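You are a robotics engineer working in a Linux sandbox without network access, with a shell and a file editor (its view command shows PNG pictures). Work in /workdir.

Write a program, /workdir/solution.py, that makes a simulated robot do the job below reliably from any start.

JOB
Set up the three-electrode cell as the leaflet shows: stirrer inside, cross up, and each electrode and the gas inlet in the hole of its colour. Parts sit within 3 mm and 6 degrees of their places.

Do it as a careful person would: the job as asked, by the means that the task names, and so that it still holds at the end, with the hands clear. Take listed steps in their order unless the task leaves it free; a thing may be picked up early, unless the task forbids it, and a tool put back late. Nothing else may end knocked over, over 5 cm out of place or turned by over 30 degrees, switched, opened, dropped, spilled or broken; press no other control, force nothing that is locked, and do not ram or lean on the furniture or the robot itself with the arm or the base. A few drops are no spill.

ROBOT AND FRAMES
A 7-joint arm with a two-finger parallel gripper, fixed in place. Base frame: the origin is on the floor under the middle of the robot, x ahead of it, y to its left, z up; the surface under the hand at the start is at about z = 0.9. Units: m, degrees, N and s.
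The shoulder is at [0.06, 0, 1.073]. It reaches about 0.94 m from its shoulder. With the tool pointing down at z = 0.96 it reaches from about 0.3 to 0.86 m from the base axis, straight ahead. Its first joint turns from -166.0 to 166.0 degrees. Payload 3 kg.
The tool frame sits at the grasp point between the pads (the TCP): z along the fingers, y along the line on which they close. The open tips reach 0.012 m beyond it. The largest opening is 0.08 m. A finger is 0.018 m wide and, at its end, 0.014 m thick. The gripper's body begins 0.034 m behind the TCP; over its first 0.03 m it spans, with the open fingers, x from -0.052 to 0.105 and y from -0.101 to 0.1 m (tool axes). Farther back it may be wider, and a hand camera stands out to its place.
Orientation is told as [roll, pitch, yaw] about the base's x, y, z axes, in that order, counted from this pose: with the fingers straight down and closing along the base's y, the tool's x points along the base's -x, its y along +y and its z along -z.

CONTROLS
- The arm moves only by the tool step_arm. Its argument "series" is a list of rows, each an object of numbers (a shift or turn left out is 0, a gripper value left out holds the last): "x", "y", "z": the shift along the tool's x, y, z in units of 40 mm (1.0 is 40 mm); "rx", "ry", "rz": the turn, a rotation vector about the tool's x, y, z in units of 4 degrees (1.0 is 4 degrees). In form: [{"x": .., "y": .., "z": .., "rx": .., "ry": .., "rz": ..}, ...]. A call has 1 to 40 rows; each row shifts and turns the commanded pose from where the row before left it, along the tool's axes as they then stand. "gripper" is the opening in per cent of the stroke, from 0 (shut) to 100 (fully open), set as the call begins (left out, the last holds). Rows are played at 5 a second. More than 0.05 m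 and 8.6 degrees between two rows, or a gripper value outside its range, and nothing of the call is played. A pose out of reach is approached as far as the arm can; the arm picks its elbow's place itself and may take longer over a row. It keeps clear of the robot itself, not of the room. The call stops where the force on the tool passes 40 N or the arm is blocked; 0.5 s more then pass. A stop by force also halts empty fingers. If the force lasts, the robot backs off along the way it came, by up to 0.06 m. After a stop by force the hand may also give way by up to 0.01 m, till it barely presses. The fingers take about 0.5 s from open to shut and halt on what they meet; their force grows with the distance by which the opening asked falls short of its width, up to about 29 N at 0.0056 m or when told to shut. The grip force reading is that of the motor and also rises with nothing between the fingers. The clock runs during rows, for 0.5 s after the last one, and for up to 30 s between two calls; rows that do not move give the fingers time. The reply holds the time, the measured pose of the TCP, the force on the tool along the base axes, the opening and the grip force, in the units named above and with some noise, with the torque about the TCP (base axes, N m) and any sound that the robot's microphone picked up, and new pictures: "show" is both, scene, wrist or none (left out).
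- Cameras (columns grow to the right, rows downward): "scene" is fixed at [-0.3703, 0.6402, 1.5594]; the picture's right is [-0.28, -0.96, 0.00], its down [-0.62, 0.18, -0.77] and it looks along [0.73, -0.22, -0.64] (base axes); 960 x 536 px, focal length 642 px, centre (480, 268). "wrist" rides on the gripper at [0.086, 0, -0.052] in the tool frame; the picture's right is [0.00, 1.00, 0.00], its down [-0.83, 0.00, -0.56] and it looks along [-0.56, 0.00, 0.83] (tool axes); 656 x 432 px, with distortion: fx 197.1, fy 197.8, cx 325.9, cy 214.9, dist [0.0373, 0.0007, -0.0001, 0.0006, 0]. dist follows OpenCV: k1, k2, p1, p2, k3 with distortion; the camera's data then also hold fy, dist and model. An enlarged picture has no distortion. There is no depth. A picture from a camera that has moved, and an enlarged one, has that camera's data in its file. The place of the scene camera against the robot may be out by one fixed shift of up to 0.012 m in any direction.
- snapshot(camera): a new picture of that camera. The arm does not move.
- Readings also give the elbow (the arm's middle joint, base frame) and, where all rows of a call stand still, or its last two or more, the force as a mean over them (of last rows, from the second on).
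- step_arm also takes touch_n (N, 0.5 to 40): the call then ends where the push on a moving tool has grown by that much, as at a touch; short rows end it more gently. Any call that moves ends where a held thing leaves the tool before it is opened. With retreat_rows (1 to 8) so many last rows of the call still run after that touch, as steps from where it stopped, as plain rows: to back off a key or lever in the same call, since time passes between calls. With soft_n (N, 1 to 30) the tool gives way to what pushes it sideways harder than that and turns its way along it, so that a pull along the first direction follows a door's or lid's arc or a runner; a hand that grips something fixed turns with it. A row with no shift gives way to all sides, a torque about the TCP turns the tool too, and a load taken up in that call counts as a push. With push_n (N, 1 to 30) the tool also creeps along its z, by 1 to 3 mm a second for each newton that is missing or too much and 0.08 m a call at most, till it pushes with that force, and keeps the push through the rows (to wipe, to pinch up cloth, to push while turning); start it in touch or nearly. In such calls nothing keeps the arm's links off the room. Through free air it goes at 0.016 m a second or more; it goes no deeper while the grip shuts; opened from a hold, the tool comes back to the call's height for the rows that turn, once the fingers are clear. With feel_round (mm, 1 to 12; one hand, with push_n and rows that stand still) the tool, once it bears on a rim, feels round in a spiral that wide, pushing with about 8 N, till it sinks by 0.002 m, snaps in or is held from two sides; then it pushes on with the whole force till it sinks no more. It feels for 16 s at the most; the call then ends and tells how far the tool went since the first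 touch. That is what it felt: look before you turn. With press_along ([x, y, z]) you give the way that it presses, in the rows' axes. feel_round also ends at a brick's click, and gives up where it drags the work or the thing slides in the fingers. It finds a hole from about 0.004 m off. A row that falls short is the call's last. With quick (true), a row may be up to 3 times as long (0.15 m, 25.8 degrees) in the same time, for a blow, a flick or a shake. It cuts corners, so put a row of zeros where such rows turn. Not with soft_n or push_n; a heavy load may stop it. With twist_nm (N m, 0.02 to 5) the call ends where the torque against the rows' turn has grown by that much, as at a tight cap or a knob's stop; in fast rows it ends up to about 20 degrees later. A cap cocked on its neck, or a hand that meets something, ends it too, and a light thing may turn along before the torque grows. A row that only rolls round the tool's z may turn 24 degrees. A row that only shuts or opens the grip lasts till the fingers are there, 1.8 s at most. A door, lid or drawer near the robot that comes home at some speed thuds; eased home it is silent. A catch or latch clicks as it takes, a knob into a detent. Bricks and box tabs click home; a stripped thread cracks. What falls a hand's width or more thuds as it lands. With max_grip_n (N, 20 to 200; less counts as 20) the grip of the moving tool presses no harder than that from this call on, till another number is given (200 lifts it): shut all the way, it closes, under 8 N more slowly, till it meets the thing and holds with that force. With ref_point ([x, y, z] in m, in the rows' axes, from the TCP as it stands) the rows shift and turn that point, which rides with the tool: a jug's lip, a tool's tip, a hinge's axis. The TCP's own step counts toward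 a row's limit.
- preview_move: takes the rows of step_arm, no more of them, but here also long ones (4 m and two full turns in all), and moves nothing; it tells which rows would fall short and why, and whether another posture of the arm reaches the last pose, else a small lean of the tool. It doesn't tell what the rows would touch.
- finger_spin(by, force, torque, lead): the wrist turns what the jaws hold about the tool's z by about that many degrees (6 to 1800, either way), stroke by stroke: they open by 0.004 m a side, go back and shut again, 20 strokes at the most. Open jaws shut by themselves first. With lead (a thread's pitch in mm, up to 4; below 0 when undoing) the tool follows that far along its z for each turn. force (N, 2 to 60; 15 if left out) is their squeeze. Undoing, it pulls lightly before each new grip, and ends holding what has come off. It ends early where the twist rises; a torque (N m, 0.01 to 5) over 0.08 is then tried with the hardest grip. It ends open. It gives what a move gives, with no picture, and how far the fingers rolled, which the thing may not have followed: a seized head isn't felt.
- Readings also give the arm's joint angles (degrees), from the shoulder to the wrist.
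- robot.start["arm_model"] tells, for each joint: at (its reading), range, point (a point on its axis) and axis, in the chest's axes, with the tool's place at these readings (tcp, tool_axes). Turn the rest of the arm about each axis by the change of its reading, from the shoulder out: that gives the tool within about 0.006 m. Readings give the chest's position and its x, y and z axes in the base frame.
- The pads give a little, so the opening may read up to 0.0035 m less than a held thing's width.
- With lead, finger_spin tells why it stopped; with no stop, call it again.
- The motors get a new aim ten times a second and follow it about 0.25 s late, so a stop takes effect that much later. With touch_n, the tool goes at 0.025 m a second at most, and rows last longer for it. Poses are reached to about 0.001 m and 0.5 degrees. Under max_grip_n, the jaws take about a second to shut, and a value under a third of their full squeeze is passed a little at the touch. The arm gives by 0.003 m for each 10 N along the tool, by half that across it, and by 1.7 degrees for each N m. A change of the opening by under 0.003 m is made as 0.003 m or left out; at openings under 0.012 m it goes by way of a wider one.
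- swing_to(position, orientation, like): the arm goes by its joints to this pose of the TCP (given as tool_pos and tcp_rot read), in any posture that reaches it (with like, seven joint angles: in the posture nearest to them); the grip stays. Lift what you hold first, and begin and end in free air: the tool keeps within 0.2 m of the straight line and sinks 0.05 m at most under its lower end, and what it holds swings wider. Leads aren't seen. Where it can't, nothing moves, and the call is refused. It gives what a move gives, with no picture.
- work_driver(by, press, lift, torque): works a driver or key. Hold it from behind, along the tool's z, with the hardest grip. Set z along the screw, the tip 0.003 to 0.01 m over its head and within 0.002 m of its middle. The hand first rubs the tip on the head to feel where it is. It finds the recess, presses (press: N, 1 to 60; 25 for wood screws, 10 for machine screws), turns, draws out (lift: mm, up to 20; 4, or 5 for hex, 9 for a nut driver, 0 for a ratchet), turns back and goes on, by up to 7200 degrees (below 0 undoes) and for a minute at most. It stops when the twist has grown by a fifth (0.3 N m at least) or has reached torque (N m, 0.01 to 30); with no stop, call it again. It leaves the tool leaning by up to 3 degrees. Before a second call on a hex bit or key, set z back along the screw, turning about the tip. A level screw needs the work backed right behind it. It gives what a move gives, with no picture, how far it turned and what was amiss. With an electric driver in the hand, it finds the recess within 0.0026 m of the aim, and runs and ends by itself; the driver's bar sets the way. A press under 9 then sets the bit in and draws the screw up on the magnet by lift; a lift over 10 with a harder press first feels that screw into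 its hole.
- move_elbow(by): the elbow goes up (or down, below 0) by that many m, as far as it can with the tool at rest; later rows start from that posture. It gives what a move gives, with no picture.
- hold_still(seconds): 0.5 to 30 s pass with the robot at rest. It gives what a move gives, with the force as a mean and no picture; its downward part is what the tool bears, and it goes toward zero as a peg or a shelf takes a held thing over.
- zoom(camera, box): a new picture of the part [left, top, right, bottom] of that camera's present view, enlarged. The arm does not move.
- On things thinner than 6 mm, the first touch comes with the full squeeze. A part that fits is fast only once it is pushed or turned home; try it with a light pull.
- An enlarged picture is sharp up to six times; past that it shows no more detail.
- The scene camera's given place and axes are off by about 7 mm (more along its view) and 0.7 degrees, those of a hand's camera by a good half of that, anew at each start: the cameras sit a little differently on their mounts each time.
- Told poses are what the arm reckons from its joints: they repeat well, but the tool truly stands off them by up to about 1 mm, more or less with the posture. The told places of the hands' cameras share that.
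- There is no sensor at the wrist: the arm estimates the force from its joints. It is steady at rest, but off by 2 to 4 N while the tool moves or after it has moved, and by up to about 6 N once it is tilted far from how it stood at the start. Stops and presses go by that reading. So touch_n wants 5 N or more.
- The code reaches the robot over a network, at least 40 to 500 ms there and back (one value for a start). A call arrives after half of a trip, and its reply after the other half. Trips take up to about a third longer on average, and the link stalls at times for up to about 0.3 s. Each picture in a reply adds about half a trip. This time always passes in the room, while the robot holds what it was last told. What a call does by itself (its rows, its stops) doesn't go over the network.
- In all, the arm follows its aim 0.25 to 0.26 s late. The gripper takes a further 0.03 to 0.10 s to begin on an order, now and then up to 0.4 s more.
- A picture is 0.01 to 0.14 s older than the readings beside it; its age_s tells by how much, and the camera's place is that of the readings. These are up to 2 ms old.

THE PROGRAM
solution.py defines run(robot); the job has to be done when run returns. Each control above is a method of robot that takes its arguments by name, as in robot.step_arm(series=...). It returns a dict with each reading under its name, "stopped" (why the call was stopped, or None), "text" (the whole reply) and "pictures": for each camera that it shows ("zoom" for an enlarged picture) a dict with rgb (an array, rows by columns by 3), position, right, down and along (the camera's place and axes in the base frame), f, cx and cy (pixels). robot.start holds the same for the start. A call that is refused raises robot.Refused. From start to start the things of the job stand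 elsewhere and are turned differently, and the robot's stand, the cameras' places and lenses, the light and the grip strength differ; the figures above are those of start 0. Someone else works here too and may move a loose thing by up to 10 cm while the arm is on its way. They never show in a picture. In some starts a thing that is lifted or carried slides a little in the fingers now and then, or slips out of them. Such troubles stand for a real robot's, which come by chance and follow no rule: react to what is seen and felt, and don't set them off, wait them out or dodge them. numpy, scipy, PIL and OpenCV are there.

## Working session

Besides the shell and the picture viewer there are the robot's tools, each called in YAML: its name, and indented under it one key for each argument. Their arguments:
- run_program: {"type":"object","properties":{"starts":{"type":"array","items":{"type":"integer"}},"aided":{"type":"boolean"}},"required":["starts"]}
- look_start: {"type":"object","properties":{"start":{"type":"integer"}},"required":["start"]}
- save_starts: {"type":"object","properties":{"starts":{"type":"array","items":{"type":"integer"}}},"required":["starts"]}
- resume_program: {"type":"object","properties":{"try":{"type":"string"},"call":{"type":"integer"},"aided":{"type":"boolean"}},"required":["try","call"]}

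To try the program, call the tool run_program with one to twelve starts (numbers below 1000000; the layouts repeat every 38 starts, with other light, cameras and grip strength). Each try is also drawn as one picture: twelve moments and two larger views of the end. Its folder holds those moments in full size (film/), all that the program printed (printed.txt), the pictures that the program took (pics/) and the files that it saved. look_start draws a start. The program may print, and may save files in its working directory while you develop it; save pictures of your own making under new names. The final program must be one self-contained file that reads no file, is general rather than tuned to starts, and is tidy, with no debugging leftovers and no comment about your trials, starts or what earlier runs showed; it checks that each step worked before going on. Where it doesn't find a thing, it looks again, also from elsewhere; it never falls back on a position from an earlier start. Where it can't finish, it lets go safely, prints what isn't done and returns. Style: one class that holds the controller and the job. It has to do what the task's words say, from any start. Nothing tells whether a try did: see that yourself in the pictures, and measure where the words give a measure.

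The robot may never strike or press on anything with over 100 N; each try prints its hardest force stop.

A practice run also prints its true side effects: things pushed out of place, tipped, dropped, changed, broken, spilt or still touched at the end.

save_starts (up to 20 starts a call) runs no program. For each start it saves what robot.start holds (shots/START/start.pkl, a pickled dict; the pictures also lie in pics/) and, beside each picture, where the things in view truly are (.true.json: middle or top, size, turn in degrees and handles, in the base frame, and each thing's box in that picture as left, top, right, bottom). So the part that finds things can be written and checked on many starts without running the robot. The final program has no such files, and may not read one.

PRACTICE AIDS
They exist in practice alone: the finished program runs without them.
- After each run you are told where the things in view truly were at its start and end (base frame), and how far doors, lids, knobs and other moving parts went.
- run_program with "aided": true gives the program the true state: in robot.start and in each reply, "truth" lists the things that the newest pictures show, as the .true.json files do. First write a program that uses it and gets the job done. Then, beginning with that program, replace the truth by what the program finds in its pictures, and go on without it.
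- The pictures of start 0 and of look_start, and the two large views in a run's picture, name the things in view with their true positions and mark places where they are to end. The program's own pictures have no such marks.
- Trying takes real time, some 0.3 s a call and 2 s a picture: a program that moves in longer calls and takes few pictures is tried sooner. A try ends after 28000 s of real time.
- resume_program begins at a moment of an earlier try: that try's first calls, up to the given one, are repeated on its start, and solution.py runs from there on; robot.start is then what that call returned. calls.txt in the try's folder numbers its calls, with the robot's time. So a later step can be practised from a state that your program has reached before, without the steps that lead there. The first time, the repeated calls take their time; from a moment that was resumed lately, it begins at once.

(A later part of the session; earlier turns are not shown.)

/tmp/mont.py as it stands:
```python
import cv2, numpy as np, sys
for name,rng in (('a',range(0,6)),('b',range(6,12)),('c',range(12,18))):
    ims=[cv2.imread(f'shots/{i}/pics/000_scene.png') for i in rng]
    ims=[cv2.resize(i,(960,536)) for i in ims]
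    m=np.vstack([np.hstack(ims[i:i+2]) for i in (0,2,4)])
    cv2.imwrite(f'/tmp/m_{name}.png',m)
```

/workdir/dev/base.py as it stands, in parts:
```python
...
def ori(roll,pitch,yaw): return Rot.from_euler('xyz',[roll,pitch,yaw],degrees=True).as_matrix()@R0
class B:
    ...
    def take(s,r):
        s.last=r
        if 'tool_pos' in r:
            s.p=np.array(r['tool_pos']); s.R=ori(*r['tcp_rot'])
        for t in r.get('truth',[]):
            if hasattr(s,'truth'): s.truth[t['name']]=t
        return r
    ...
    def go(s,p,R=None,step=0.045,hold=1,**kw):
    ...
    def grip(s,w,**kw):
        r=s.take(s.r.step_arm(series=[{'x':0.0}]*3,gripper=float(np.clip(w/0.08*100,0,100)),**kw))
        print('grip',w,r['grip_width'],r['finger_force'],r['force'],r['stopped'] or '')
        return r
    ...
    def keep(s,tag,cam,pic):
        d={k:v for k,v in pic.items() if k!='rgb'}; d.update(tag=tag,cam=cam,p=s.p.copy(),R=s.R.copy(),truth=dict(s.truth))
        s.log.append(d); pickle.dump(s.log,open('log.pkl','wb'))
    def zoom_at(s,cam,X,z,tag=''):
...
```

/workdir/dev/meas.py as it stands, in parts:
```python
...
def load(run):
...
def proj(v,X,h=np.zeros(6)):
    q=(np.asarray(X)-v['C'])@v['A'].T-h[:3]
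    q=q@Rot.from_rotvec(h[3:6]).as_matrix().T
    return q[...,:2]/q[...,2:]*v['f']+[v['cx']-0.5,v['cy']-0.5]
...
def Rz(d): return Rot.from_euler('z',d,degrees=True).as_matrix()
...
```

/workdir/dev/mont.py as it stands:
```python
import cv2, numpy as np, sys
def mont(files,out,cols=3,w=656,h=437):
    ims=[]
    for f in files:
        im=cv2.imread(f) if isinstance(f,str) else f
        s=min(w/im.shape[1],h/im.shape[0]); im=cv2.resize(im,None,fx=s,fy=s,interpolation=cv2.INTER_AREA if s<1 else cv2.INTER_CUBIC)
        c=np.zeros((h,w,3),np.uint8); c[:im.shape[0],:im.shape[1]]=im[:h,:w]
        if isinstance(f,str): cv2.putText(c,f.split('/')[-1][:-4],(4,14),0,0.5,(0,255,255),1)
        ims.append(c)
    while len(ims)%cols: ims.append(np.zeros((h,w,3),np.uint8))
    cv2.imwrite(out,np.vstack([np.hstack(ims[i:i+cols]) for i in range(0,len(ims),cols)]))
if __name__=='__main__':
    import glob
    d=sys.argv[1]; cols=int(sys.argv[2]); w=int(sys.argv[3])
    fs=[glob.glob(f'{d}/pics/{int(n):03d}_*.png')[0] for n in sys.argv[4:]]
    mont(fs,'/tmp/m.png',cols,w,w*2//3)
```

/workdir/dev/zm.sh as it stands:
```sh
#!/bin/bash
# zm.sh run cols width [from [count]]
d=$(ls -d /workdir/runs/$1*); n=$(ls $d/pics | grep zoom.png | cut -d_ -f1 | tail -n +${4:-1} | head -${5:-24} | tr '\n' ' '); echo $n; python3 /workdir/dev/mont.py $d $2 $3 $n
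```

View /tmp/m.png

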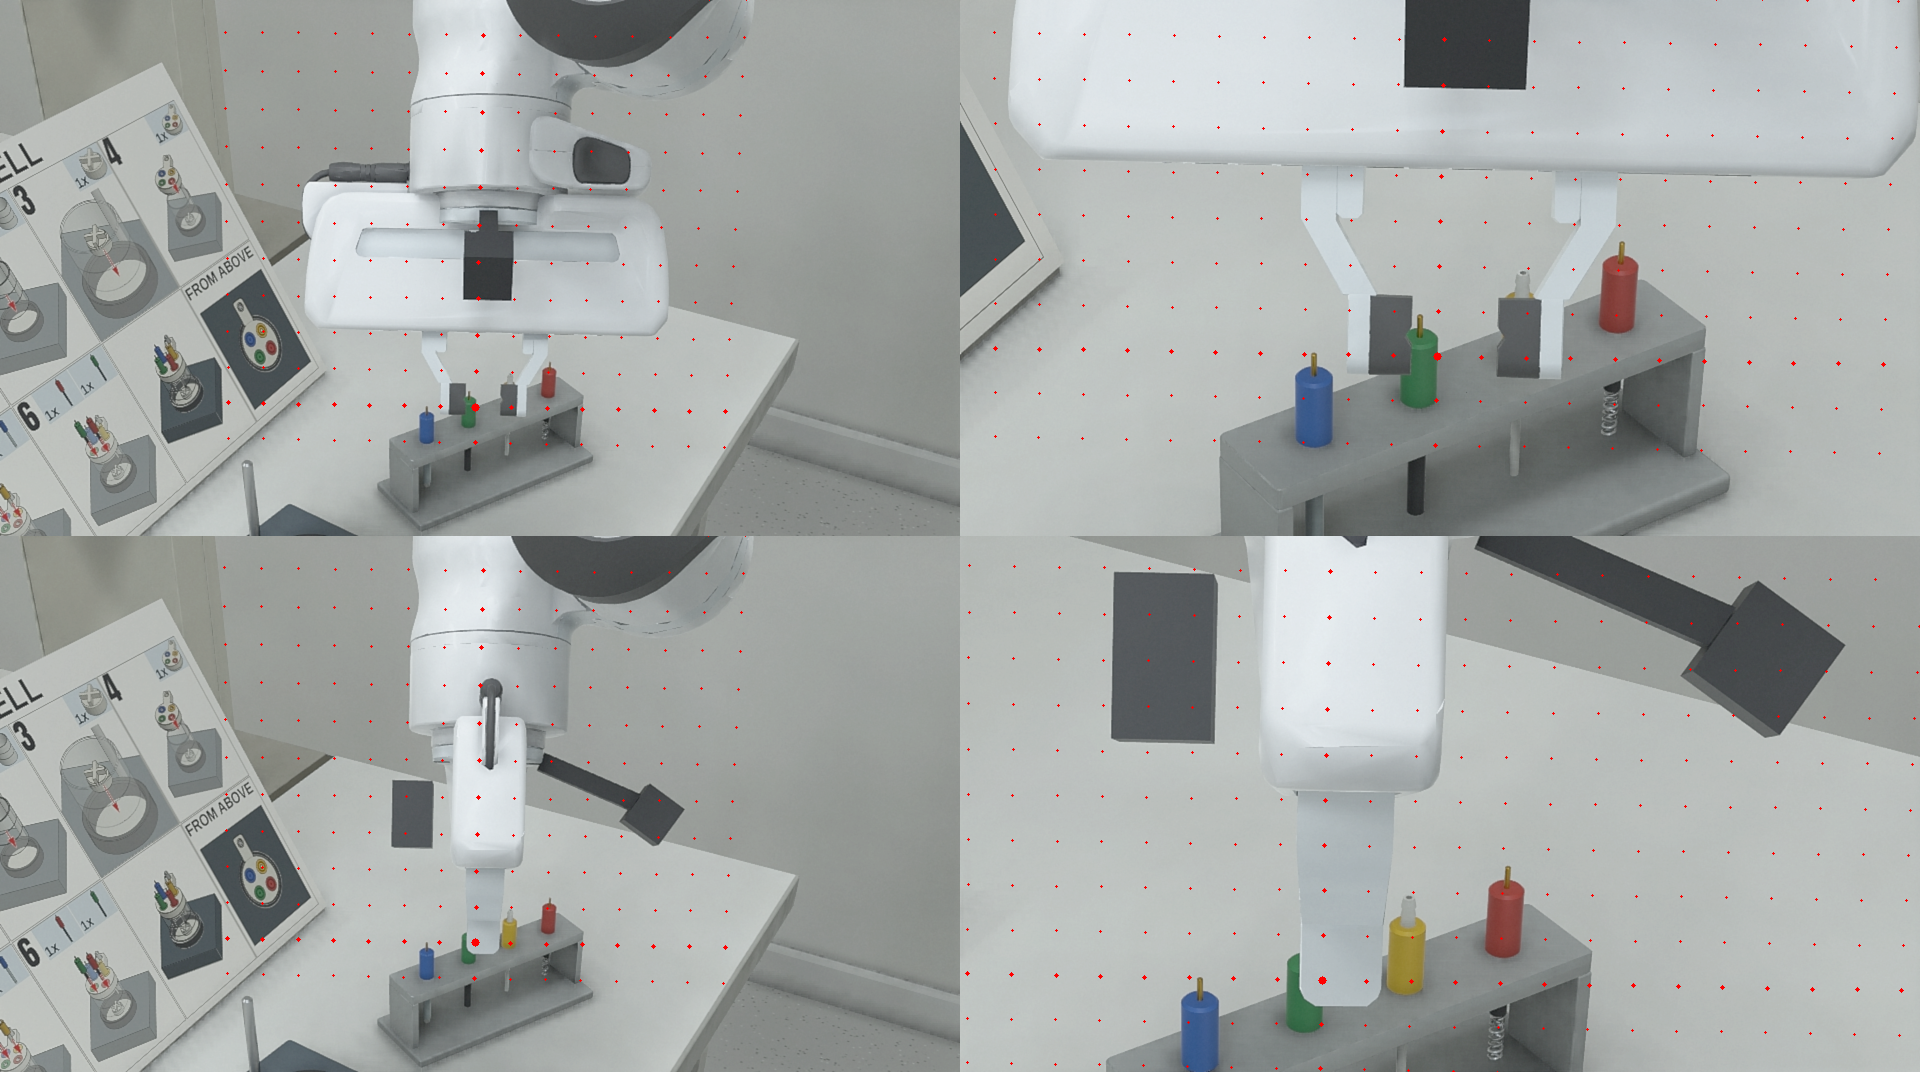

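```bash
cd /workdir; cat > dev/e7.py <<'EOF'
def run(robot):
    b=B(robot); T=b.truth
    st=np.array(T['cell stand']['centre']); az=np.degrees(np.arctan2(st[1],st[0]-0.06))
    def pol(r,a,z,lat=0): 
        a=np.radians(a); return np.array([0.06+r*np.cos(a)-lat*np.sin(a),r*np.sin(a)+lat*np.cos(a),z])
    b.go([b.p[0],b.p[1],1.3])
    R=Rot.from_euler('z',az,degrees=True).as_matrix()@ori(0,-10,0)
    b.go(pol(0.5,az,1.36)-R@[0.0864,0,-0.0527],R)
    r=robot.zoom(camera='wrist',box=[0,0,656,432]); b.take(r); b.keep('wide','wrist',r['pictures']['zoom'])
    for rr in (0.47,0.76):
        for lat in (-0.22,0.22): b.zoom_at('wrist',pol(rr,az,0.9,lat),2.6,'tile')
    for rel in (-50,65,180):
        b.go([st[0],st[1],1.12],ori(0,0,az+rel))
        pic=b.zoom_at('wrist',st,3.3,'stand'); a=b.p.copy()
        r=b.take(robot.hold_still(seconds=0.5)); print('settle',((b.p-a)*1000).round(1),(b.R.T@(pic['position']-b.p)*1000).round(1),(b.R.T@(pic['position']-a)*1000).round(1))
    b.zoom_at('wrist',b.p,2.5,'fingers'); b.log[-1]['w']=b.last['grip_width']
    b.grip(0.03); b.zoom_at('wrist',b.p,4,'fingers'); b.log[-1]['w']=b.last['grip_width']
    pickle.dump(b.log,open('log.pkl','wb'))
EOF
cat dev/base.py dev/e7.py > solution.py
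```

```text
(no output)
```

run_program:
  starts: [0,1]
  aided: true

```text
start 0: the program ran to its end; ended at 22 s after 19 calls; force stops 0; side effects: none; picture: runs/009_start0/film.png
truly, at the start (base frame, m): cell stand middle [0.325, 0.544, 0.957], turned -52.0 degrees; glass cell middle [0.112, 0.605, 0.93], turned 64.0 degrees; stirrer disc middle [0.071, 0.702, 0.907], turned 132.0 degrees; cell lid middle [0.284, 0.706, 0.909], turned 8.0 degrees; reference electrode middle [0.423, 0.42, 0.953], turned -73.0 degrees; working electrode middle [0.434, 0.382, 0.953], turned -73.0 degrees; gas inlet middle [0.446, 0.343, 0.954], turned -73.0 degrees; counter electrode middle [0.457, 0.305, 0.953], turned -73.0 degrees; electrode holder middle [0.44, 0.363, 0.93], turned -73.0 degrees
truly, at the end (base frame, m): cell stand middle [0.325, 0.544, 0.957], turned -52.0 degrees; glass cell middle [0.112, 0.605, 0.93], turned 64.0 degrees; stirrer disc middle [0.071, 0.702, 0.907], turned 132.0 degrees; cell lid middle [0.284, 0.706, 0.909], turned 8.0 degrees; reference electrode middle [0.423, 0.42, 0.953], turned -73.0 degrees; working electrode middle [0.434, 0.382, 0.953], turned -73.0 degrees; gas inlet middle [0.446, 0.343, 0.954], turned -73.0 degrees; counter electrode middle [0.457, 0.305, 0.953], turned -73.0 degrees; electrode cell leaflet middle [0.549, 0.674, 1.033], turned -45.0 degrees; electrode holder middle [0.44, 0.363, 0.93], turned -73.0 degrees; lid rest middle [0.172, 0.766, 0.903], turned -45.0 degrees
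go [0.2817 0.3155 1.3   ] err [ 0.1 -0.3  0. ] [0. 0. 0.] F [-0.5, -0.8, 0.3] w 0.0801 0.2 t 1.4 
go [0.3202 0.5342 1.3231] err [-0.1  0.8 -0.9] [-0.1  0.   0.2] F [-0.8, -0.8, -0.9] w 0.0801 0.0 t 4.1 
go [0.325 0.544 1.12 ] err [ 0.3 -0.3  1.5] [-0.   0.1 -0.2] F [-1.4, 0.3, 0.8] w 0.0801 0.1 t 7.5 
settle [-0.1  0.   0.1] [ 86.6  -0.3 -52.5] [ 86.7  -0.3 -52.6]
go [0.325 0.544 1.12 ] err [ 0.4 -0.2  0. ] [ 0.  -0.4  0.2] F [-1.8, 1.0, -0.2] w 0.0801 0.0 t 12.8 
settle [ 0.   0.  -0.1] [ 86.8   0.5 -53. ] [ 86.8   0.5 -52.9]
go [0.325 0.544 1.12 ] err [ 0.  -0.4 -0.4] [-0.   0.2  0.2] F [-0.3, 0.1, -0.6] w 0.0801 0.0 t 18.0 
settle [0. 0. 0.] [ 85.9   0.1 -52.9] [ 85.9   0.1 -52.9]
grip 0.03 0.0301 0.1 [-0.5, 0.1, -0.7]

start 1: the program ran to its end; ended at 21 s after 19 calls; force stops 0; side effects: none; picture: runs/009_start1/film.png
truly, at the start (base frame, m): cell stand middle [0.423, 0.515, 0.957], turned -38.0 degrees; glass cell middle [0.357, 0.637, 0.93], turned -57.0 degrees; stirrer disc middle [0.45, 0.825, 0.907], turned 22.0 degrees; cell lid middle [0.27, 0.582, 0.909], turned -116.0 degrees; reference electrode middle [0.497, 0.421, 0.953], turned -33.0 degrees; working electrode middle [0.531, 0.399, 0.953], turned -33.0 degrees; gas inlet middle [0.564, 0.377, 0.954], turned -33.0 degrees; counter electrode middle [0.598, 0.356, 0.953], turned -33.0 degrees; electrode holder middle [0.547, 0.388, 0.93], turned -33.0 degrees
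truly, at the end (base frame, m): cell stand middle [0.423, 0.515, 0.957], turned -38.0 degrees; glass cell middle [0.357, 0.637, 0.93], turned -57.0 degrees; stirrer disc middle [0.45, 0.825, 0.907], turned 22.0 degrees; cell lid middle [0.27, 0.582, 0.909], turned -116.0 degrees; reference electrode middle [0.497, 0.421, 0.953], turned -33.0 degrees; working electrode middle [0.531, 0.399, 0.953], turned -33.0 degrees; gas inlet middle [0.564, 0.377, 0.954], turned -33.0 degrees; counter electrode middle [0.598, 0.356, 0.953], turned -33.0 degrees; electrode holder middle [0.547, 0.388, 0.93], turned -33.0 degrees; electrode cell leaflet middle [0.645, 0.632, 1.033], turned -36.0 degrees; lid rest middle [0.278, 0.73, 0.903], turned -45.0 degrees
go [0.3965 0.3294 1.3   ] err [-0.4 -0.1 -0.3] [0. 0. 0.] F [-1.1, -0.1, -1.3] w 0.08 0.2 t 1.2 
go [0.4024 0.4857 1.3231] err [0.4 0.3 0.5] [-0.3  0.1  0.1] F [-0.7, -1.5, 0.3] w 0.08 0.0 t 3.5 
go [0.423 0.515 1.12 ] err [0.5 0.5 0. ] [ 0.3 -0.1 -0.2] F [-0.5, -0.7, -0.8] w 0.08 0.1 t 7.0 
settle [0. 0. 0.] [ 85.9   0.2 -52.8] [ 85.9   0.2 -52.8]
go [0.423 0.515 1.12 ] err [ 0.2  0.6 -0.2] [0.2 0.1 0.2] F [-1.2, 0.4, -0.5] w 0.08 0.1 t 12.4 
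settle [ 0.4 -0.2  0.1] [ 86.8  -0.3 -52.9] [ 87.2  -0.5 -53. ]
go [0.423 0.515 1.12 ] err [ 0.4  0.8 -0.1] [ 0.   0.  -0.1] F [-1.5, -0.4, -0.1] w 0.08 0.1 t 17.7 
settle [0.  0.  0.2] [ 86.6   0.3 -52.7] [ 86.6   0.3 -52.9]
grip 0.03 0.0301 0.1 [-1.4, -0.3, -0.1]
```

```bash
cd /workdir; ls runs; dev/zm.sh 010 4 490
```

```text
002_start0
003_start0
004_start0
005_start0
006_start0
007_start0
008_start0
009_start0
009_start1
ls: cannot access '/workdir/runs/010*': No such file or directory
ls: cannot access '/pics': No such file or directory
Traceback (most recent call last):
  File "/workdir/dev/mont.py", line 14, in <module>
    d=sys.argv[1]; cols=int(sys.argv[2]); w=int(sys.argv[3])
                                                ~~~~~~~~^^^
IndexError: list index out of range
```

View /tmp/m.png

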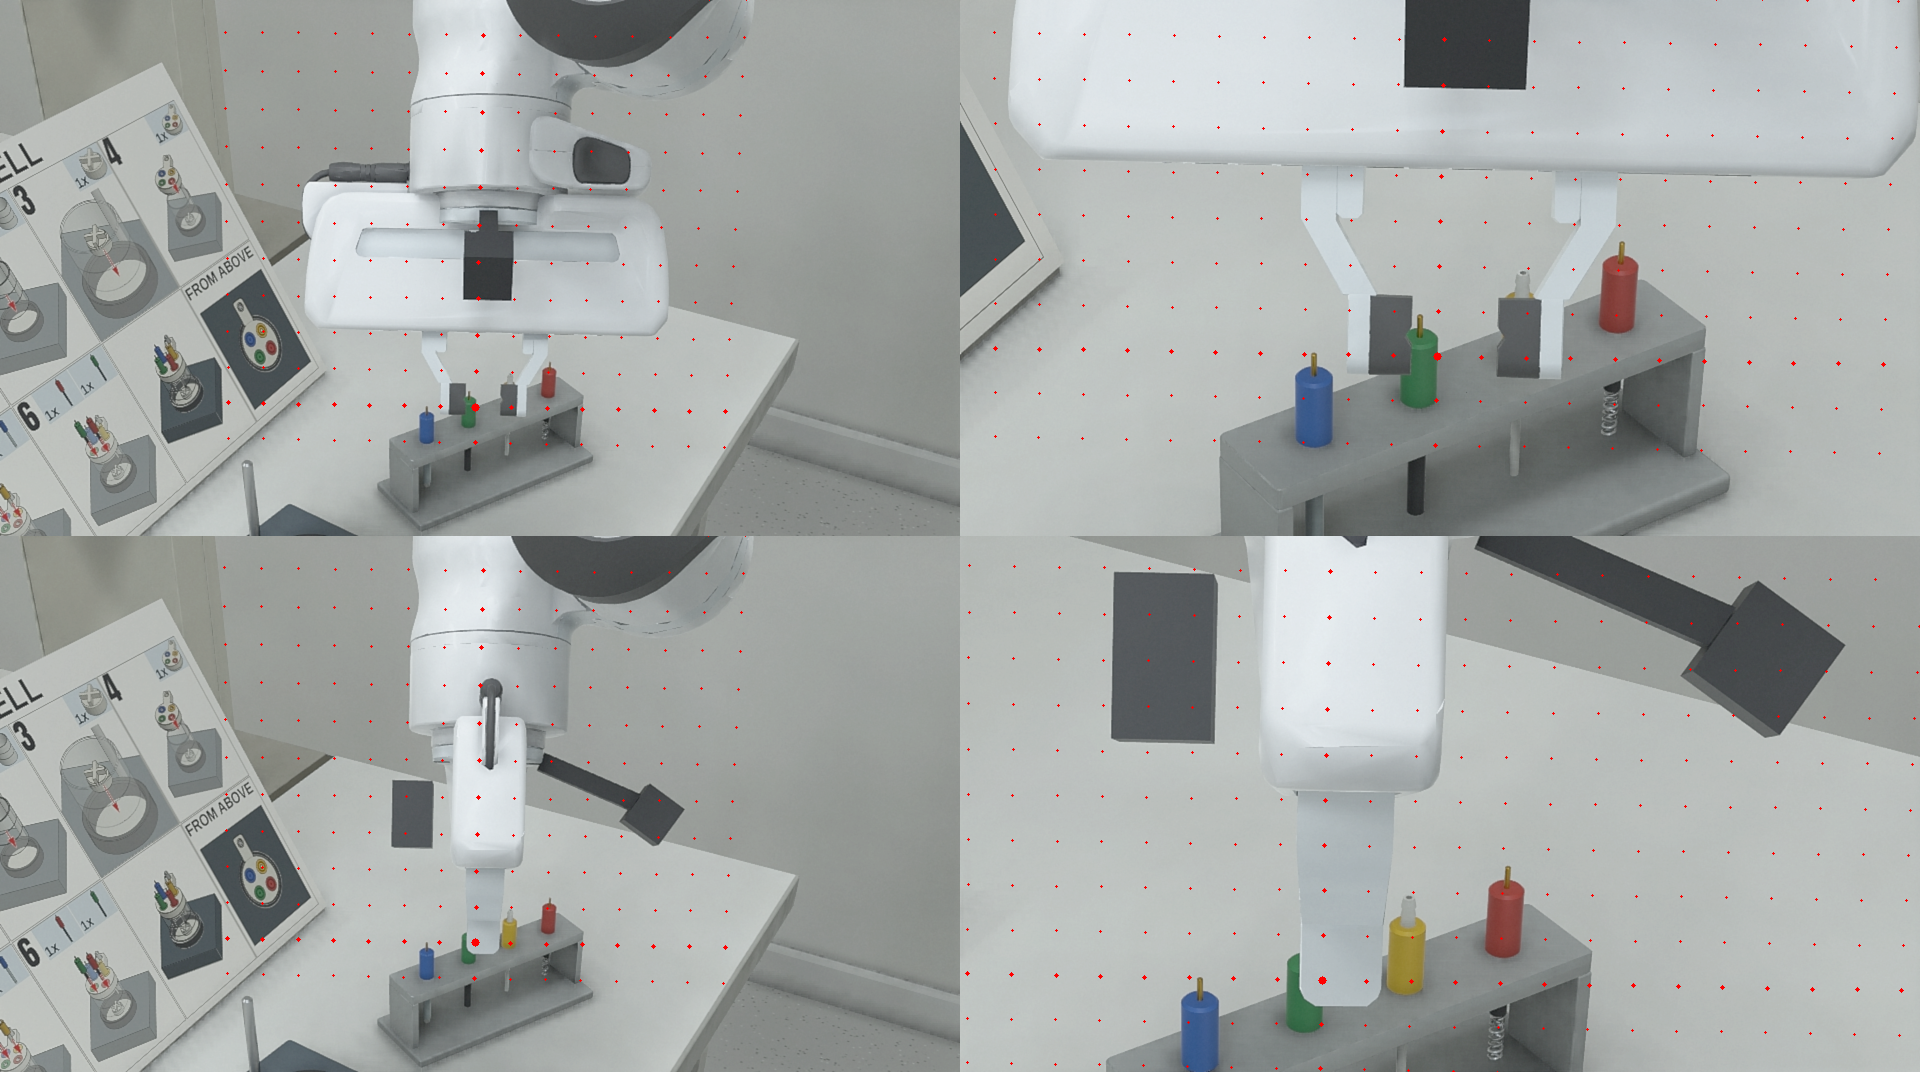

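```bash
cd /workdir; dev/zm.sh 009_start1 4 490; sed -i 's/^def run(robot):/def print(*a): pass\ndef run(robot):/' solution.py
```

```text
003 004 005 006 007 010 014 018 020 022
```

View /tmp/m.png

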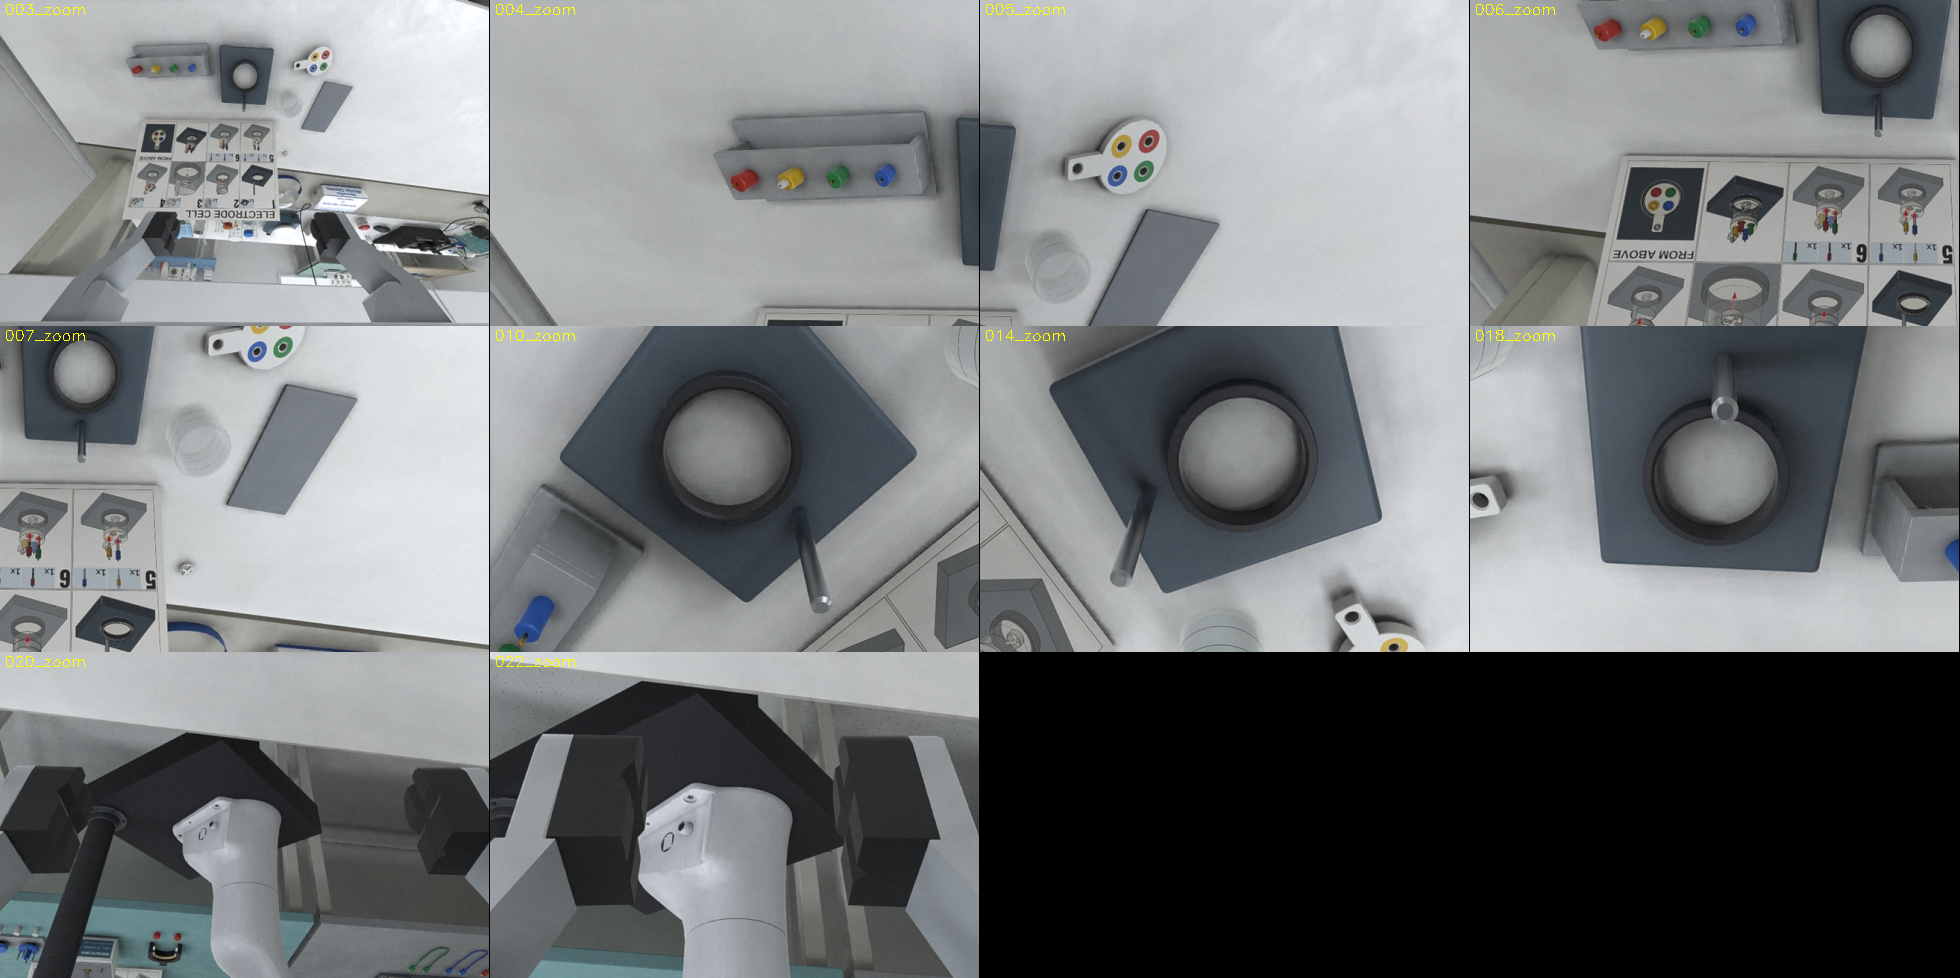

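```bash
cd /workdir; cat > dev/e7.py <<'EOF'
def print(*a): pass
def run(robot):
    b=B(robot); T=b.truth
    st=np.array(T['cell stand']['centre']); az=np.degrees(np.arctan2(st[1],st[0]-0.06))
    def pol(r,a,z,lat=0): 
        a=np.radians(a); return np.array([0.06+r*np.cos(a)-lat*np.sin(a),r*np.sin(a)+lat*np.cos(a),z])
    b.go([b.p[0],b.p[1],1.25])
    R=Rot.from_euler('z',az,degrees=True).as_matrix()@ori(0,12,0)
    b.go(pol(0.49,az,1.33)-R@[0.0864,0,-0.0527],R,hold=2)
    r=robot.zoom(camera='wrist',box=[0,0,656,432]); b.take(r); b.keep('wide','wrist',r['pictures']['zoom'])
    for rr in (0.46,0.74):
        for lat in (-0.22,0.22): b.zoom_at('wrist',pol(rr,az,0.9,lat),2.6,'tile')
    b.grip(0.05); b.zoom_at('wrist',b.p,3,'fingers'); b.log[-1]['w']=b.last['grip_width']
    for rel,z in ((-50,1.13),(65,1.05),(180,1.13)):
        b.go([st[0],st[1],z],ori(0,0,az+rel),hold=2)
        pic=b.zoom_at('wrist',st-[0,0,0.02],2.8 if z>1.1 else 2.0,'stand'); b.log[-1]['w']=b.last['grip_width']
    pickle.dump(b.log,open('log.pkl','wb'))
EOF
cat dev/base.py dev/e7.py > solution.py
```

```text
(no output)
```

run_program:
  starts: [1,2,3,4,5,6,7,8,9,12,13,15]
  aided: true

```text
start 1: the program ran to its end; ended at 18 s after 15 calls; force stops 0; side effects: none; picture: runs/010_start1/film.png
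truly, at the start (base frame, m): cell stand middle [0.423, 0.515, 0.957], turned -38.0 degrees; glass cell middle [0.357, 0.637, 0.93], turned -57.0 degrees; stirrer disc middle [0.45, 0.825, 0.907], turned 22.0 degrees; cell lid middle [0.27, 0.582, 0.909], turned -116.0 degrees; reference electrode middle [0.497, 0.421, 0.953], turned -33.0 degrees; working electrode middle [0.531, 0.399, 0.953], turned -33.0 degrees; gas inlet middle [0.564, 0.377, 0.954], turned -33.0 degrees; counter electrode middle [0.598, 0.356, 0.953], turned -33.0 degrees; electrode holder middle [0.547, 0.388, 0.93], turned -33.0 degrees
truly, at the end (base frame, m): cell stand middle [0.423, 0.515, 0.957], turned -38.0 degrees; glass cell middle [0.357, 0.637, 0.93], turned -57.0 degrees; stirrer disc middle [0.45, 0.825, 0.907], turned 22.0 degrees; cell lid middle [0.27, 0.582, 0.909], turned -116.0 degrees; reference electrode middle [0.497, 0.421, 0.953], turned -33.0 degrees; working electrode middle [0.531, 0.399, 0.953], turned -33.0 degrees; gas inlet middle [0.564, 0.377, 0.954], turned -33.0 degrees; counter electrode middle [0.598, 0.356, 0.953], turned -33.0 degrees; electrode holder middle [0.547, 0.388, 0.93], turned -33.0 degrees; electrode cell leaflet middle [0.645, 0.632, 1.033], turned -36.0 degrees; lid rest middle [0.278, 0.73, 0.903], turned -45.0 degrees

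start 2: the program ran to its end; ended at 18 s after 15 calls; force stops 0; side effects: none; picture: runs/010_start2/film.png
truly, at the start (base frame, m): cell stand middle [0.368, 0.57, 0.957], turned -116.0 degrees; glass cell middle [0.225, 0.805, 0.93], turned 169.0 degrees; stirrer disc middle [0.431, 0.667, 0.907], turned 117.0 degrees; cell lid middle [0.365, 0.768, 0.915], turned 26.0 degrees; reference electrode middle [0.551, 0.549, 0.953], turned -36.0 degrees; working electrode middle [0.583, 0.526, 0.953], turned -36.0 degrees; gas inlet middle [0.616, 0.503, 0.954], turned -36.0 degrees; counter electrode middle [0.648, 0.479, 0.953], turned -36.0 degrees
truly, at the end (base frame, m): cell stand middle [0.277, 0.534, 0.957], turned -112.0 degrees; glass cell middle [0.225, 0.805, 0.93], turned 169.0 degrees; stirrer disc middle [0.431, 0.667, 0.907], turned 117.0 degrees; cell lid middle [0.365, 0.768, 0.915], turned 26.0 degrees; reference electrode middle [0.551, 0.549, 0.953], turned -36.0 degrees; working electrode middle [0.583, 0.526, 0.953], turned -36.0 degrees; gas inlet middle [0.616, 0.503, 0.954], turned -36.0 degrees; counter electrode middle [0.648, 0.479, 0.953], turned -36.0 degrees; lid rest middle [0.329, 0.762, 0.903], turned -43.0 degrees; electrode holder middle [0.6, 0.514, 0.93], turned -36.0 degrees; electrode cell leaflet middle [0.639, 0.755, 1.033], turned -42.0 degrees

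start 3: the program ran to its end; ended at 26 s after 15 calls; force stops 0; side effects: none; picture: runs/010_start3/film.png
truly, at the start (base frame, m): cell stand middle [0.441, 0.483, 0.957], turned 136.0 degrees; glass cell middle [0.385, 0.692, 0.93], turned 33.0 degrees; stirrer disc middle [0.315, 0.626, 0.907], turned 122.0 degrees; cell lid middle [0.281, 0.516, 0.909], turned 165.0 degrees; reference electrode middle [0.535, 0.4, 0.953], turned -65.0 degrees; working electrode middle [0.551, 0.364, 0.953], turned -65.0 degrees; gas inlet middle [0.568, 0.328, 0.954], turned -65.0 degrees; counter electrode middle [0.585, 0.291, 0.953], turned -65.0 degrees
truly, at the end (base frame, m): cell stand middle [0.441, 0.483, 0.957], turned 136.0 degrees; glass cell middle [0.385, 0.692, 0.93], turned 33.0 degrees; stirrer disc middle [0.315, 0.626, 0.907], turned 122.0 degrees; cell lid middle [0.281, 0.516, 0.909], turned 165.0 degrees; reference electrode middle [0.535, 0.4, 0.953], turned -65.0 degrees; working electrode middle [0.551, 0.364, 0.953], turned -65.0 degrees; gas inlet middle [0.568, 0.328, 0.954], turned -65.0 degrees; counter electrode middle [0.585, 0.291, 0.953], turned -65.0 degrees; electrode holder middle [0.56, 0.346, 0.93], turned -65.0 degrees; electrode cell leaflet middle [0.607, 0.678, 1.033], turned -45.0 degrees; lid rest middle [0.278, 0.73, 0.903], turned -45.0 degrees

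start 4: the program ran to its end; ended at 18 s after 15 calls; force stops 0; side effects: none; picture: runs/010_start4/film.png
truly, at the start (base frame, m): cell stand middle [0.256, 0.539, 0.957], turned 19.0 degrees; glass cell middle [0.298, 0.701, 0.93], turned 3.0 degrees; stirrer disc middle [0.21, 0.672, 0.907], turned -133.0 degrees; cell lid middle [0.043, 0.825, 0.909], turned 45.0 degrees; reference electrode middle [0.487, 0.449, 0.953], turned -25.0 degrees; working electrode middle [0.523, 0.433, 0.953], turned -25.0 degrees; gas inlet middle [0.56, 0.416, 0.954], turned -25.0 degrees; counter electrode middle [0.596, 0.399, 0.953], turned -25.0 degrees; electrode cell leaflet middle [0.501, 0.713, 1.033], turned -45.0 degrees; electrode holder middle [0.542, 0.424, 0.93], turned -25.0 degrees; lid rest middle [0.172, 0.766, 0.903], turned -45.0 degrees
truly, at the end (base frame, m): cell stand middle [0.256, 0.539, 0.957], turned 19.0 degrees; glass cell middle [0.298, 0.701, 0.93], turned 3.0 degrees; stirrer disc middle [0.21, 0.672, 0.907], turned -133.0 degrees; cell lid middle [0.043, 0.825, 0.909], turned 45.0 degrees; reference electrode middle [0.487, 0.449, 0.953], turned -25.0 degrees; working electrode middle [0.523, 0.433, 0.953], turned -25.0 degrees; gas inlet middle [0.56, 0.416, 0.954], turned -25.0 degrees; counter electrode middle [0.596, 0.399, 0.953], turned -25.0 degrees; electrode cell leaflet middle [0.501, 0.713, 1.033], turned -45.0 degrees; lid rest middle [0.172, 0.766, 0.903], turned -45.0 degrees; electrode holder middle [0.542, 0.424, 0.93], turned -25.0 degrees

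start 5: the program ran to its end; ended at 20 s after 15 calls; force stops 0; side effects: none; picture: runs/010_start5/film.png
truly, at the start (base frame, m): cell stand middle [0.434, 0.49, 0.957], turned -74.0 degrees; glass cell middle [0.33, 0.586, 0.93], turned -145.0 degrees; stirrer disc middle [0.399, 0.646, 0.907], turned 121.0 degrees; cell lid middle [0.466, 0.697, 0.909], turned -116.0 degrees; reference electrode middle [0.625, 0.523, 0.953], turned -46.0 degrees; working electrode middle [0.652, 0.495, 0.953], turned -46.0 degrees; gas inlet middle [0.68, 0.466, 0.954], turned -46.0 degrees; counter electrode middle [0.708, 0.437, 0.953], turned -46.0 degrees
truly, at the end (base frame, m): cell stand middle [0.434, 0.49, 0.957], turned -74.0 degrees; glass cell middle [0.33, 0.586, 0.93], turned -145.0 degrees; stirrer disc middle [0.399, 0.646, 0.907], turned 121.0 degrees; cell lid middle [0.466, 0.697, 0.909], turned -116.0 degrees; reference electrode middle [0.625, 0.523, 0.953], turned -46.0 degrees; working electrode middle [0.652, 0.495, 0.953], turned -46.0 degrees; gas inlet middle [0.68, 0.466, 0.954], turned -46.0 degrees; counter electrode middle [0.708, 0.437, 0.953], turned -46.0 degrees; electrode holder middle [0.666, 0.48, 0.93], turned -46.0 degrees; electrode cell leaflet middle [0.651, 0.756, 1.033], turned -45.0 degrees; lid rest middle [0.313, 0.837, 0.903], turned -45.0 degrees

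start 6: the program ran to its end; ended at 17 s after 15 calls; force stops 0; side effects: none; picture: runs/010_start6/film.png
truly, at the start (base frame, m): cell stand middle [0.292, 0.529, 0.957], turned 172.0 degrees; glass cell middle [0.133, 0.733, 0.93], turned -14.0 degrees; stirrer disc middle [-0.014, 0.718, 0.907], turned 162.0 degrees; cell lid middle [0.147, 0.44, 0.909], turned 92.0 degrees; reference electrode middle [0.45, 0.483, 0.953], turned 16.0 degrees; working electrode middle [0.488, 0.494, 0.953], turned 16.0 degrees; gas inlet middle [0.527, 0.505, 0.954], turned 16.0 degrees; counter electrode middle [0.565, 0.517, 0.953], turned 16.0 degrees; lid rest middle [0.03, 0.613, 0.903], turned 0.0 degrees; electrode cell leaflet middle [0.399, 0.754, 1.033], turned 2.0 degrees; electrode holder middle [0.507, 0.5, 0.93], turned 16.0 degrees
truly, at the end (base frame, m): cell stand middle [0.292, 0.529, 0.957], turned 172.0 degrees; glass cell middle [0.133, 0.733, 0.93], turned -14.0 degrees; stirrer disc middle [-0.014, 0.718, 0.907], turned 162.0 degrees; cell lid middle [0.147, 0.44, 0.909], turned 92.0 degrees; reference electrode middle [0.45, 0.483, 0.953], turned 16.0 degrees; working electrode middle [0.488, 0.494, 0.953], turned 16.0 degrees; gas inlet middle [0.527, 0.505, 0.954], turned 16.0 degrees; counter electrode middle [0.565, 0.517, 0.953], turned 16.0 degrees; electrode cell leaflet middle [0.399, 0.754, 1.033], turned 2.0 degrees; electrode holder middle [0.507, 0.5, 0.93], turned 16.0 degrees; lid rest middle [0.03, 0.613, 0.903], turned 0.0 degrees

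start 7: the program ran to its end; ended at 21 s after 15 calls; force stops 0; side effects: none; picture: runs/010_start7/film.png
truly, at the start (base frame, m): cell stand middle [0.414, 0.518, 0.957], turned -103.0 degrees; glass cell middle [0.295, 0.365, 0.93], turned 133.0 degrees; stirrer disc middle [0.239, 0.516, 0.907], turned 167.0 degrees; cell lid middle [0.206, 0.769, 0.909], turned -18.0 degrees; reference electrode middle [0.581, 0.322, 0.953], turned -60.0 degrees; working electrode middle [0.601, 0.287, 0.953], turned -60.0 degrees; gas inlet middle [0.621, 0.252, 0.954], turned -60.0 degrees; counter electrode middle [0.641, 0.218, 0.953], turned -60.0 degrees; electrode holder middle [0.611, 0.27, 0.93], turned -60.0 degrees
truly, at the end (base frame, m): cell stand middle [0.414, 0.518, 0.957], turned -103.0 degrees; glass cell middle [0.295, 0.365, 0.93], turned 133.0 degrees; stirrer disc middle [0.239, 0.516, 0.907], turned 167.0 degrees; cell lid middle [0.206, 0.769, 0.909], turned -18.0 degrees; reference electrode middle [0.581, 0.322, 0.953], turned -60.0 degrees; working electrode middle [0.601, 0.287, 0.953], turned -60.0 degrees; gas inlet middle [0.621, 0.252, 0.954], turned -60.0 degrees; counter electrode middle [0.641, 0.218, 0.953], turned -60.0 degrees; electrode cell leaflet middle [0.607, 0.607, 1.033], turned -45.0 degrees; lid rest middle [0.278, 0.66, 0.903], turned -45.0 degrees; electrode holder middle [0.611, 0.27, 0.93], turned -60.0 degrees; wash bottle middle [0.727, 0.799, 1.005], turned 165.0 degrees

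start 8: the program ran to its end; ended at 19 s after 15 calls; force stops 0; side effects: none; picture: runs/010_start8/film.png
truly, at the start (base frame, m): cell stand middle [0.218, 0.52, 0.957], turned 38.0 degrees; glass cell middle [0.356, 0.587, 0.93], turned -45.0 degrees; stirrer disc middle [0.111, 0.561, 0.907], turned 101.0 degrees; cell lid middle [-0.02, 0.607, 0.909], turned -116.0 degrees; reference electrode middle [0.325, 0.384, 0.953], turned -5.0 degrees; working electrode middle [0.365, 0.38, 0.953], turned -5.0 degrees; gas inlet middle [0.404, 0.376, 0.954], turned -5.0 degrees; counter electrode middle [0.444, 0.372, 0.953], turned -5.0 degrees; electrode holder middle [0.385, 0.378, 0.93], turned -5.0 degrees; lid rest middle [0.136, 0.73, 0.903], turned -45.0 degrees
truly, at the end (base frame, m): cell stand middle [0.218, 0.52, 0.957], turned 38.0 degrees; glass cell middle [0.356, 0.587, 0.93], turned -45.0 degrees; stirrer disc middle [0.111, 0.561, 0.907], turned 101.0 degrees; cell lid middle [-0.02, 0.607, 0.909], turned -116.0 degrees; reference electrode middle [0.325, 0.384, 0.953], turned -5.0 degrees; working electrode middle [0.365, 0.38, 0.953], turned -5.0 degrees; gas inlet middle [0.404, 0.376, 0.954], turned -5.0 degrees; counter electrode middle [0.444, 0.372, 0.953], turned -5.0 degrees; electrode holder middle [0.385, 0.378, 0.93], turned -5.0 degrees; lid rest middle [0.136, 0.73, 0.903], turned -45.0 degrees; electrode cell leaflet middle [0.548, 0.636, 1.033], turned -42.0 degrees

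start 9: the program ran to its end; ended at 22 s after 15 calls; force stops 0; side effects: none; picture: runs/010_start9/film.png
truly, at the start (base frame, m): cell stand middle [0.372, 0.598, 0.957], turned 43.0 degrees; glass cell middle [0.231, 0.56, 0.93], turned -45.0 degrees; stirrer disc middle [0.209, 0.864, 0.913], turned -100.0 degrees; cell lid middle [0.082, 0.678, 0.909], turned 117.0 degrees; reference electrode middle [0.451, 0.483, 0.953], turned -42.0 degrees; working electrode middle [0.481, 0.457, 0.953], turned -42.0 degrees; gas inlet middle [0.51, 0.43, 0.954], turned -42.0 degrees; counter electrode middle [0.54, 0.403, 0.953], turned -42.0 degrees
truly, at the end (base frame, m): cell stand middle [0.372, 0.598, 0.957], turned 43.0 degrees; glass cell middle [0.231, 0.56, 0.93], turned -45.0 degrees; stirrer disc middle [0.209, 0.864, 0.913], turned -100.0 degrees; cell lid middle [0.082, 0.678, 0.909], turned 117.0 degrees; reference electrode middle [0.451, 0.483, 0.953], turned -42.0 degrees; working electrode middle [0.481, 0.457, 0.953], turned -42.0 degrees; gas inlet middle [0.51, 0.43, 0.954], turned -42.0 degrees; counter electrode middle [0.54, 0.403, 0.953], turned -42.0 degrees; electrode cell leaflet middle [0.589, 0.695, 1.033], turned -33.0 degrees; electrode holder middle [0.495, 0.443, 0.93], turned -42.0 degrees; lid rest middle [0.216, 0.87, 0.903], turned -79.0 degrees

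start 12: the program ran to its end; ended at 19 s after 15 calls; force stops 0; side effects: none; picture: runs/010_start12/film.png
truly, at the start (base frame, m): cell stand middle [0.426, 0.556, 0.957], turned 108.0 degrees; glass cell middle [0.507, 0.424, 0.93], turned -53.0 degrees; stirrer disc middle [0.244, 0.657, 0.907], turned 173.0 degrees; cell lid middle [0.386, 0.853, 0.915], turned 94.0 degrees; reference electrode middle [0.641, 0.475, 0.953], turned -55.0 degrees; working electrode middle [0.665, 0.442, 0.953], turned -55.0 degrees; gas inlet middle [0.688, 0.41, 0.954], turned -55.0 degrees; counter electrode middle [0.711, 0.377, 0.953], turned -55.0 degrees
truly, at the end (base frame, m): cell stand middle [0.426, 0.556, 0.957], turned 108.0 degrees; glass cell middle [0.507, 0.424, 0.93], turned -53.0 degrees; stirrer disc middle [0.244, 0.657, 0.907], turned 173.0 degrees; cell lid middle [0.386, 0.853, 0.915], turned 94.0 degrees; reference electrode middle [0.641, 0.475, 0.953], turned -55.0 degrees; working electrode middle [0.665, 0.442, 0.953], turned -55.0 degrees; gas inlet middle [0.688, 0.41, 0.954], turned -55.0 degrees; counter electrode middle [0.711, 0.377, 0.953], turned -55.0 degrees; electrode cell leaflet middle [0.682, 0.668, 1.033], turned -44.0 degrees; lid rest middle [0.366, 0.798, 0.903], turned -61.0 degrees; electrode holder middle [0.676, 0.426, 0.93], turned -55.0 degrees

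start 13: the program ran to its end; ended at 17 s after 15 calls; force stops 0; side effects: none; picture: runs/010_start13/film.png
truly, at the start (base frame, m): cell stand middle [0.397, 0.509, 0.957], turned 74.0 degrees; glass cell middle [0.445, 0.663, 0.93], turned 171.0 degrees; stirrer disc middle [0.338, 0.641, 0.907], turned 28.0 degrees; cell lid middle [0.194, 0.749, 0.913], turned 52.0 degrees; reference electrode middle [0.554, 0.439, 0.953], turned -18.0 degrees; working electrode middle [0.592, 0.426, 0.953], turned -18.0 degrees; gas inlet middle [0.63, 0.414, 0.954], turned -18.0 degrees; counter electrode middle [0.668, 0.401, 0.953], turned -18.0 degrees; electrode holder middle [0.611, 0.42, 0.93], turned -18.0 degrees
truly, at the end (base frame, m): cell stand middle [0.397, 0.509, 0.957], turned 74.0 degrees; glass cell middle [0.445, 0.663, 0.93], turned 171.0 degrees; stirrer disc middle [0.338, 0.641, 0.907], turned 28.0 degrees; cell lid middle [0.194, 0.749, 0.913], turned 52.0 degrees; reference electrode middle [0.554, 0.439, 0.953], turned -18.0 degrees; working electrode middle [0.592, 0.426, 0.953], turned -18.0 degrees; gas inlet middle [0.63, 0.414, 0.954], turned -18.0 degrees; counter electrode middle [0.668, 0.401, 0.953], turned -18.0 degrees; electrode holder middle [0.611, 0.42, 0.93], turned -18.0 degrees; electrode cell leaflet middle [0.607, 0.749, 1.033], turned -45.0 degrees; lid rest middle [0.278, 0.801, 0.903], turned -45.0 degrees

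start 15: the program ran to its end; ended at 22 s after 15 calls; force stops 0; side effects: none; picture: runs/010_start15/film.png
truly, at the start (base frame, m): cell stand middle [0.368, 0.429, 0.957], turned -141.0 degrees; glass cell middle [0.247, 0.502, 0.93], turned -36.0 degrees; stirrer disc middle [0.177, 0.419, 0.907], turned -102.0 degrees; cell lid middle [0.161, 0.622, 0.915], turned -65.0 degrees; reference electrode middle [0.433, 0.311, 0.953], turned -56.0 degrees; working electrode middle [0.455, 0.278, 0.953], turned -56.0 degrees; gas inlet middle [0.478, 0.245, 0.954], turned -56.0 degrees; counter electrode middle [0.5, 0.212, 0.953], turned -56.0 degrees; electrode cell leaflet middle [0.536, 0.607, 1.033], turned -45.0 degrees; lid rest middle [0.175, 0.655, 0.903], turned -67.0 degrees; electrode holder middle [0.466, 0.262, 0.93], turned -56.0 degrees
truly, at the end (base frame, m): cell stand middle [0.368, 0.429, 0.957], turned -141.0 degrees; glass cell middle [0.247, 0.502, 0.93], turned -36.0 degrees; stirrer disc middle [0.177, 0.419, 0.907], turned -102.0 degrees; cell lid middle [0.161, 0.622, 0.915], turned -65.0 degrees; reference electrode middle [0.433, 0.311, 0.953], turned -56.0 degrees; working electrode middle [0.455, 0.278, 0.953], turned -56.0 degrees; gas inlet middle [0.478, 0.245, 0.954], turned -56.0 degrees; counter electrode middle [0.5, 0.212, 0.953], turned -56.0 degrees; electrode cell leaflet middle [0.536, 0.607, 1.033], turned -45.0 degrees; electrode holder middle [0.466, 0.262, 0.93], turned -56.0 degrees; lid rest middle [0.175, 0.655, 0.903], turned -67.0 degrees
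```

```bash
cd /workdir; ls runs | tail -12 | tr '\n' ' '; ls runs/010_start1/pics | grep png | tr '\n' ' '
```

```text
010_start1 010_start12 010_start13 010_start15 010_start2 010_start3 010_start4 010_start5 010_start6 010_start7 010_start8 010_start9 000_scene.png 000_wrist.png 003_zoom.png 004_zoom.png 005_zoom.png 006_zoom.png 007_zoom.png 010_zoom.png 012_zoom.png 015_zoom.png 017_zoom.png 
```

```bash
cd /workdir/dev; cat > m4.py <<'EOF'
from meas import *
from mont import mont
ims=[]
for s in (1,6,13):
    V=list(load(f'../runs/010_start{s}').values()); v=V[0]; t=V[-1]['truth']['electrode cell leaflet']
    R=Rz(t['yaw']); o=np.array([*t['centre'][:2],0.9])+R@[0,-0.0965,0]; a=np.radians(62)
    U,W=np.meshgrid(np.arange(-0.24,0.24,0.00075),np.arange(0.33,-0.03,-0.00075))
    X=o+U[...,None]*R[:,0]+W[...,None]*(R@[0,np.cos(a),np.sin(a)])
    uv=proj(v,X).astype(np.float32); im=cv2.remap(v['rgb'][:,:,::-1].astype(np.uint8),uv[...,0],uv[...,1],cv2.INTER_CUBIC)
    cv2.rectangle(im,(40,40),(600,440),(0,0,255),1); ims.append(im)
    if s==1: print(v['f'],v['cx'],v['cy'],v['rgb'].shape)
V=list(load(f'../runs/010_start13').values())
ims+=[V[0]['file'],V[5]['file'],V[7]['file']]
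mont(ims,'/tmp/m.png',3,640,480)
EOF
python3 m4.py
```

```text
208.6 326.9 217.4 (437, 656, 3)
```

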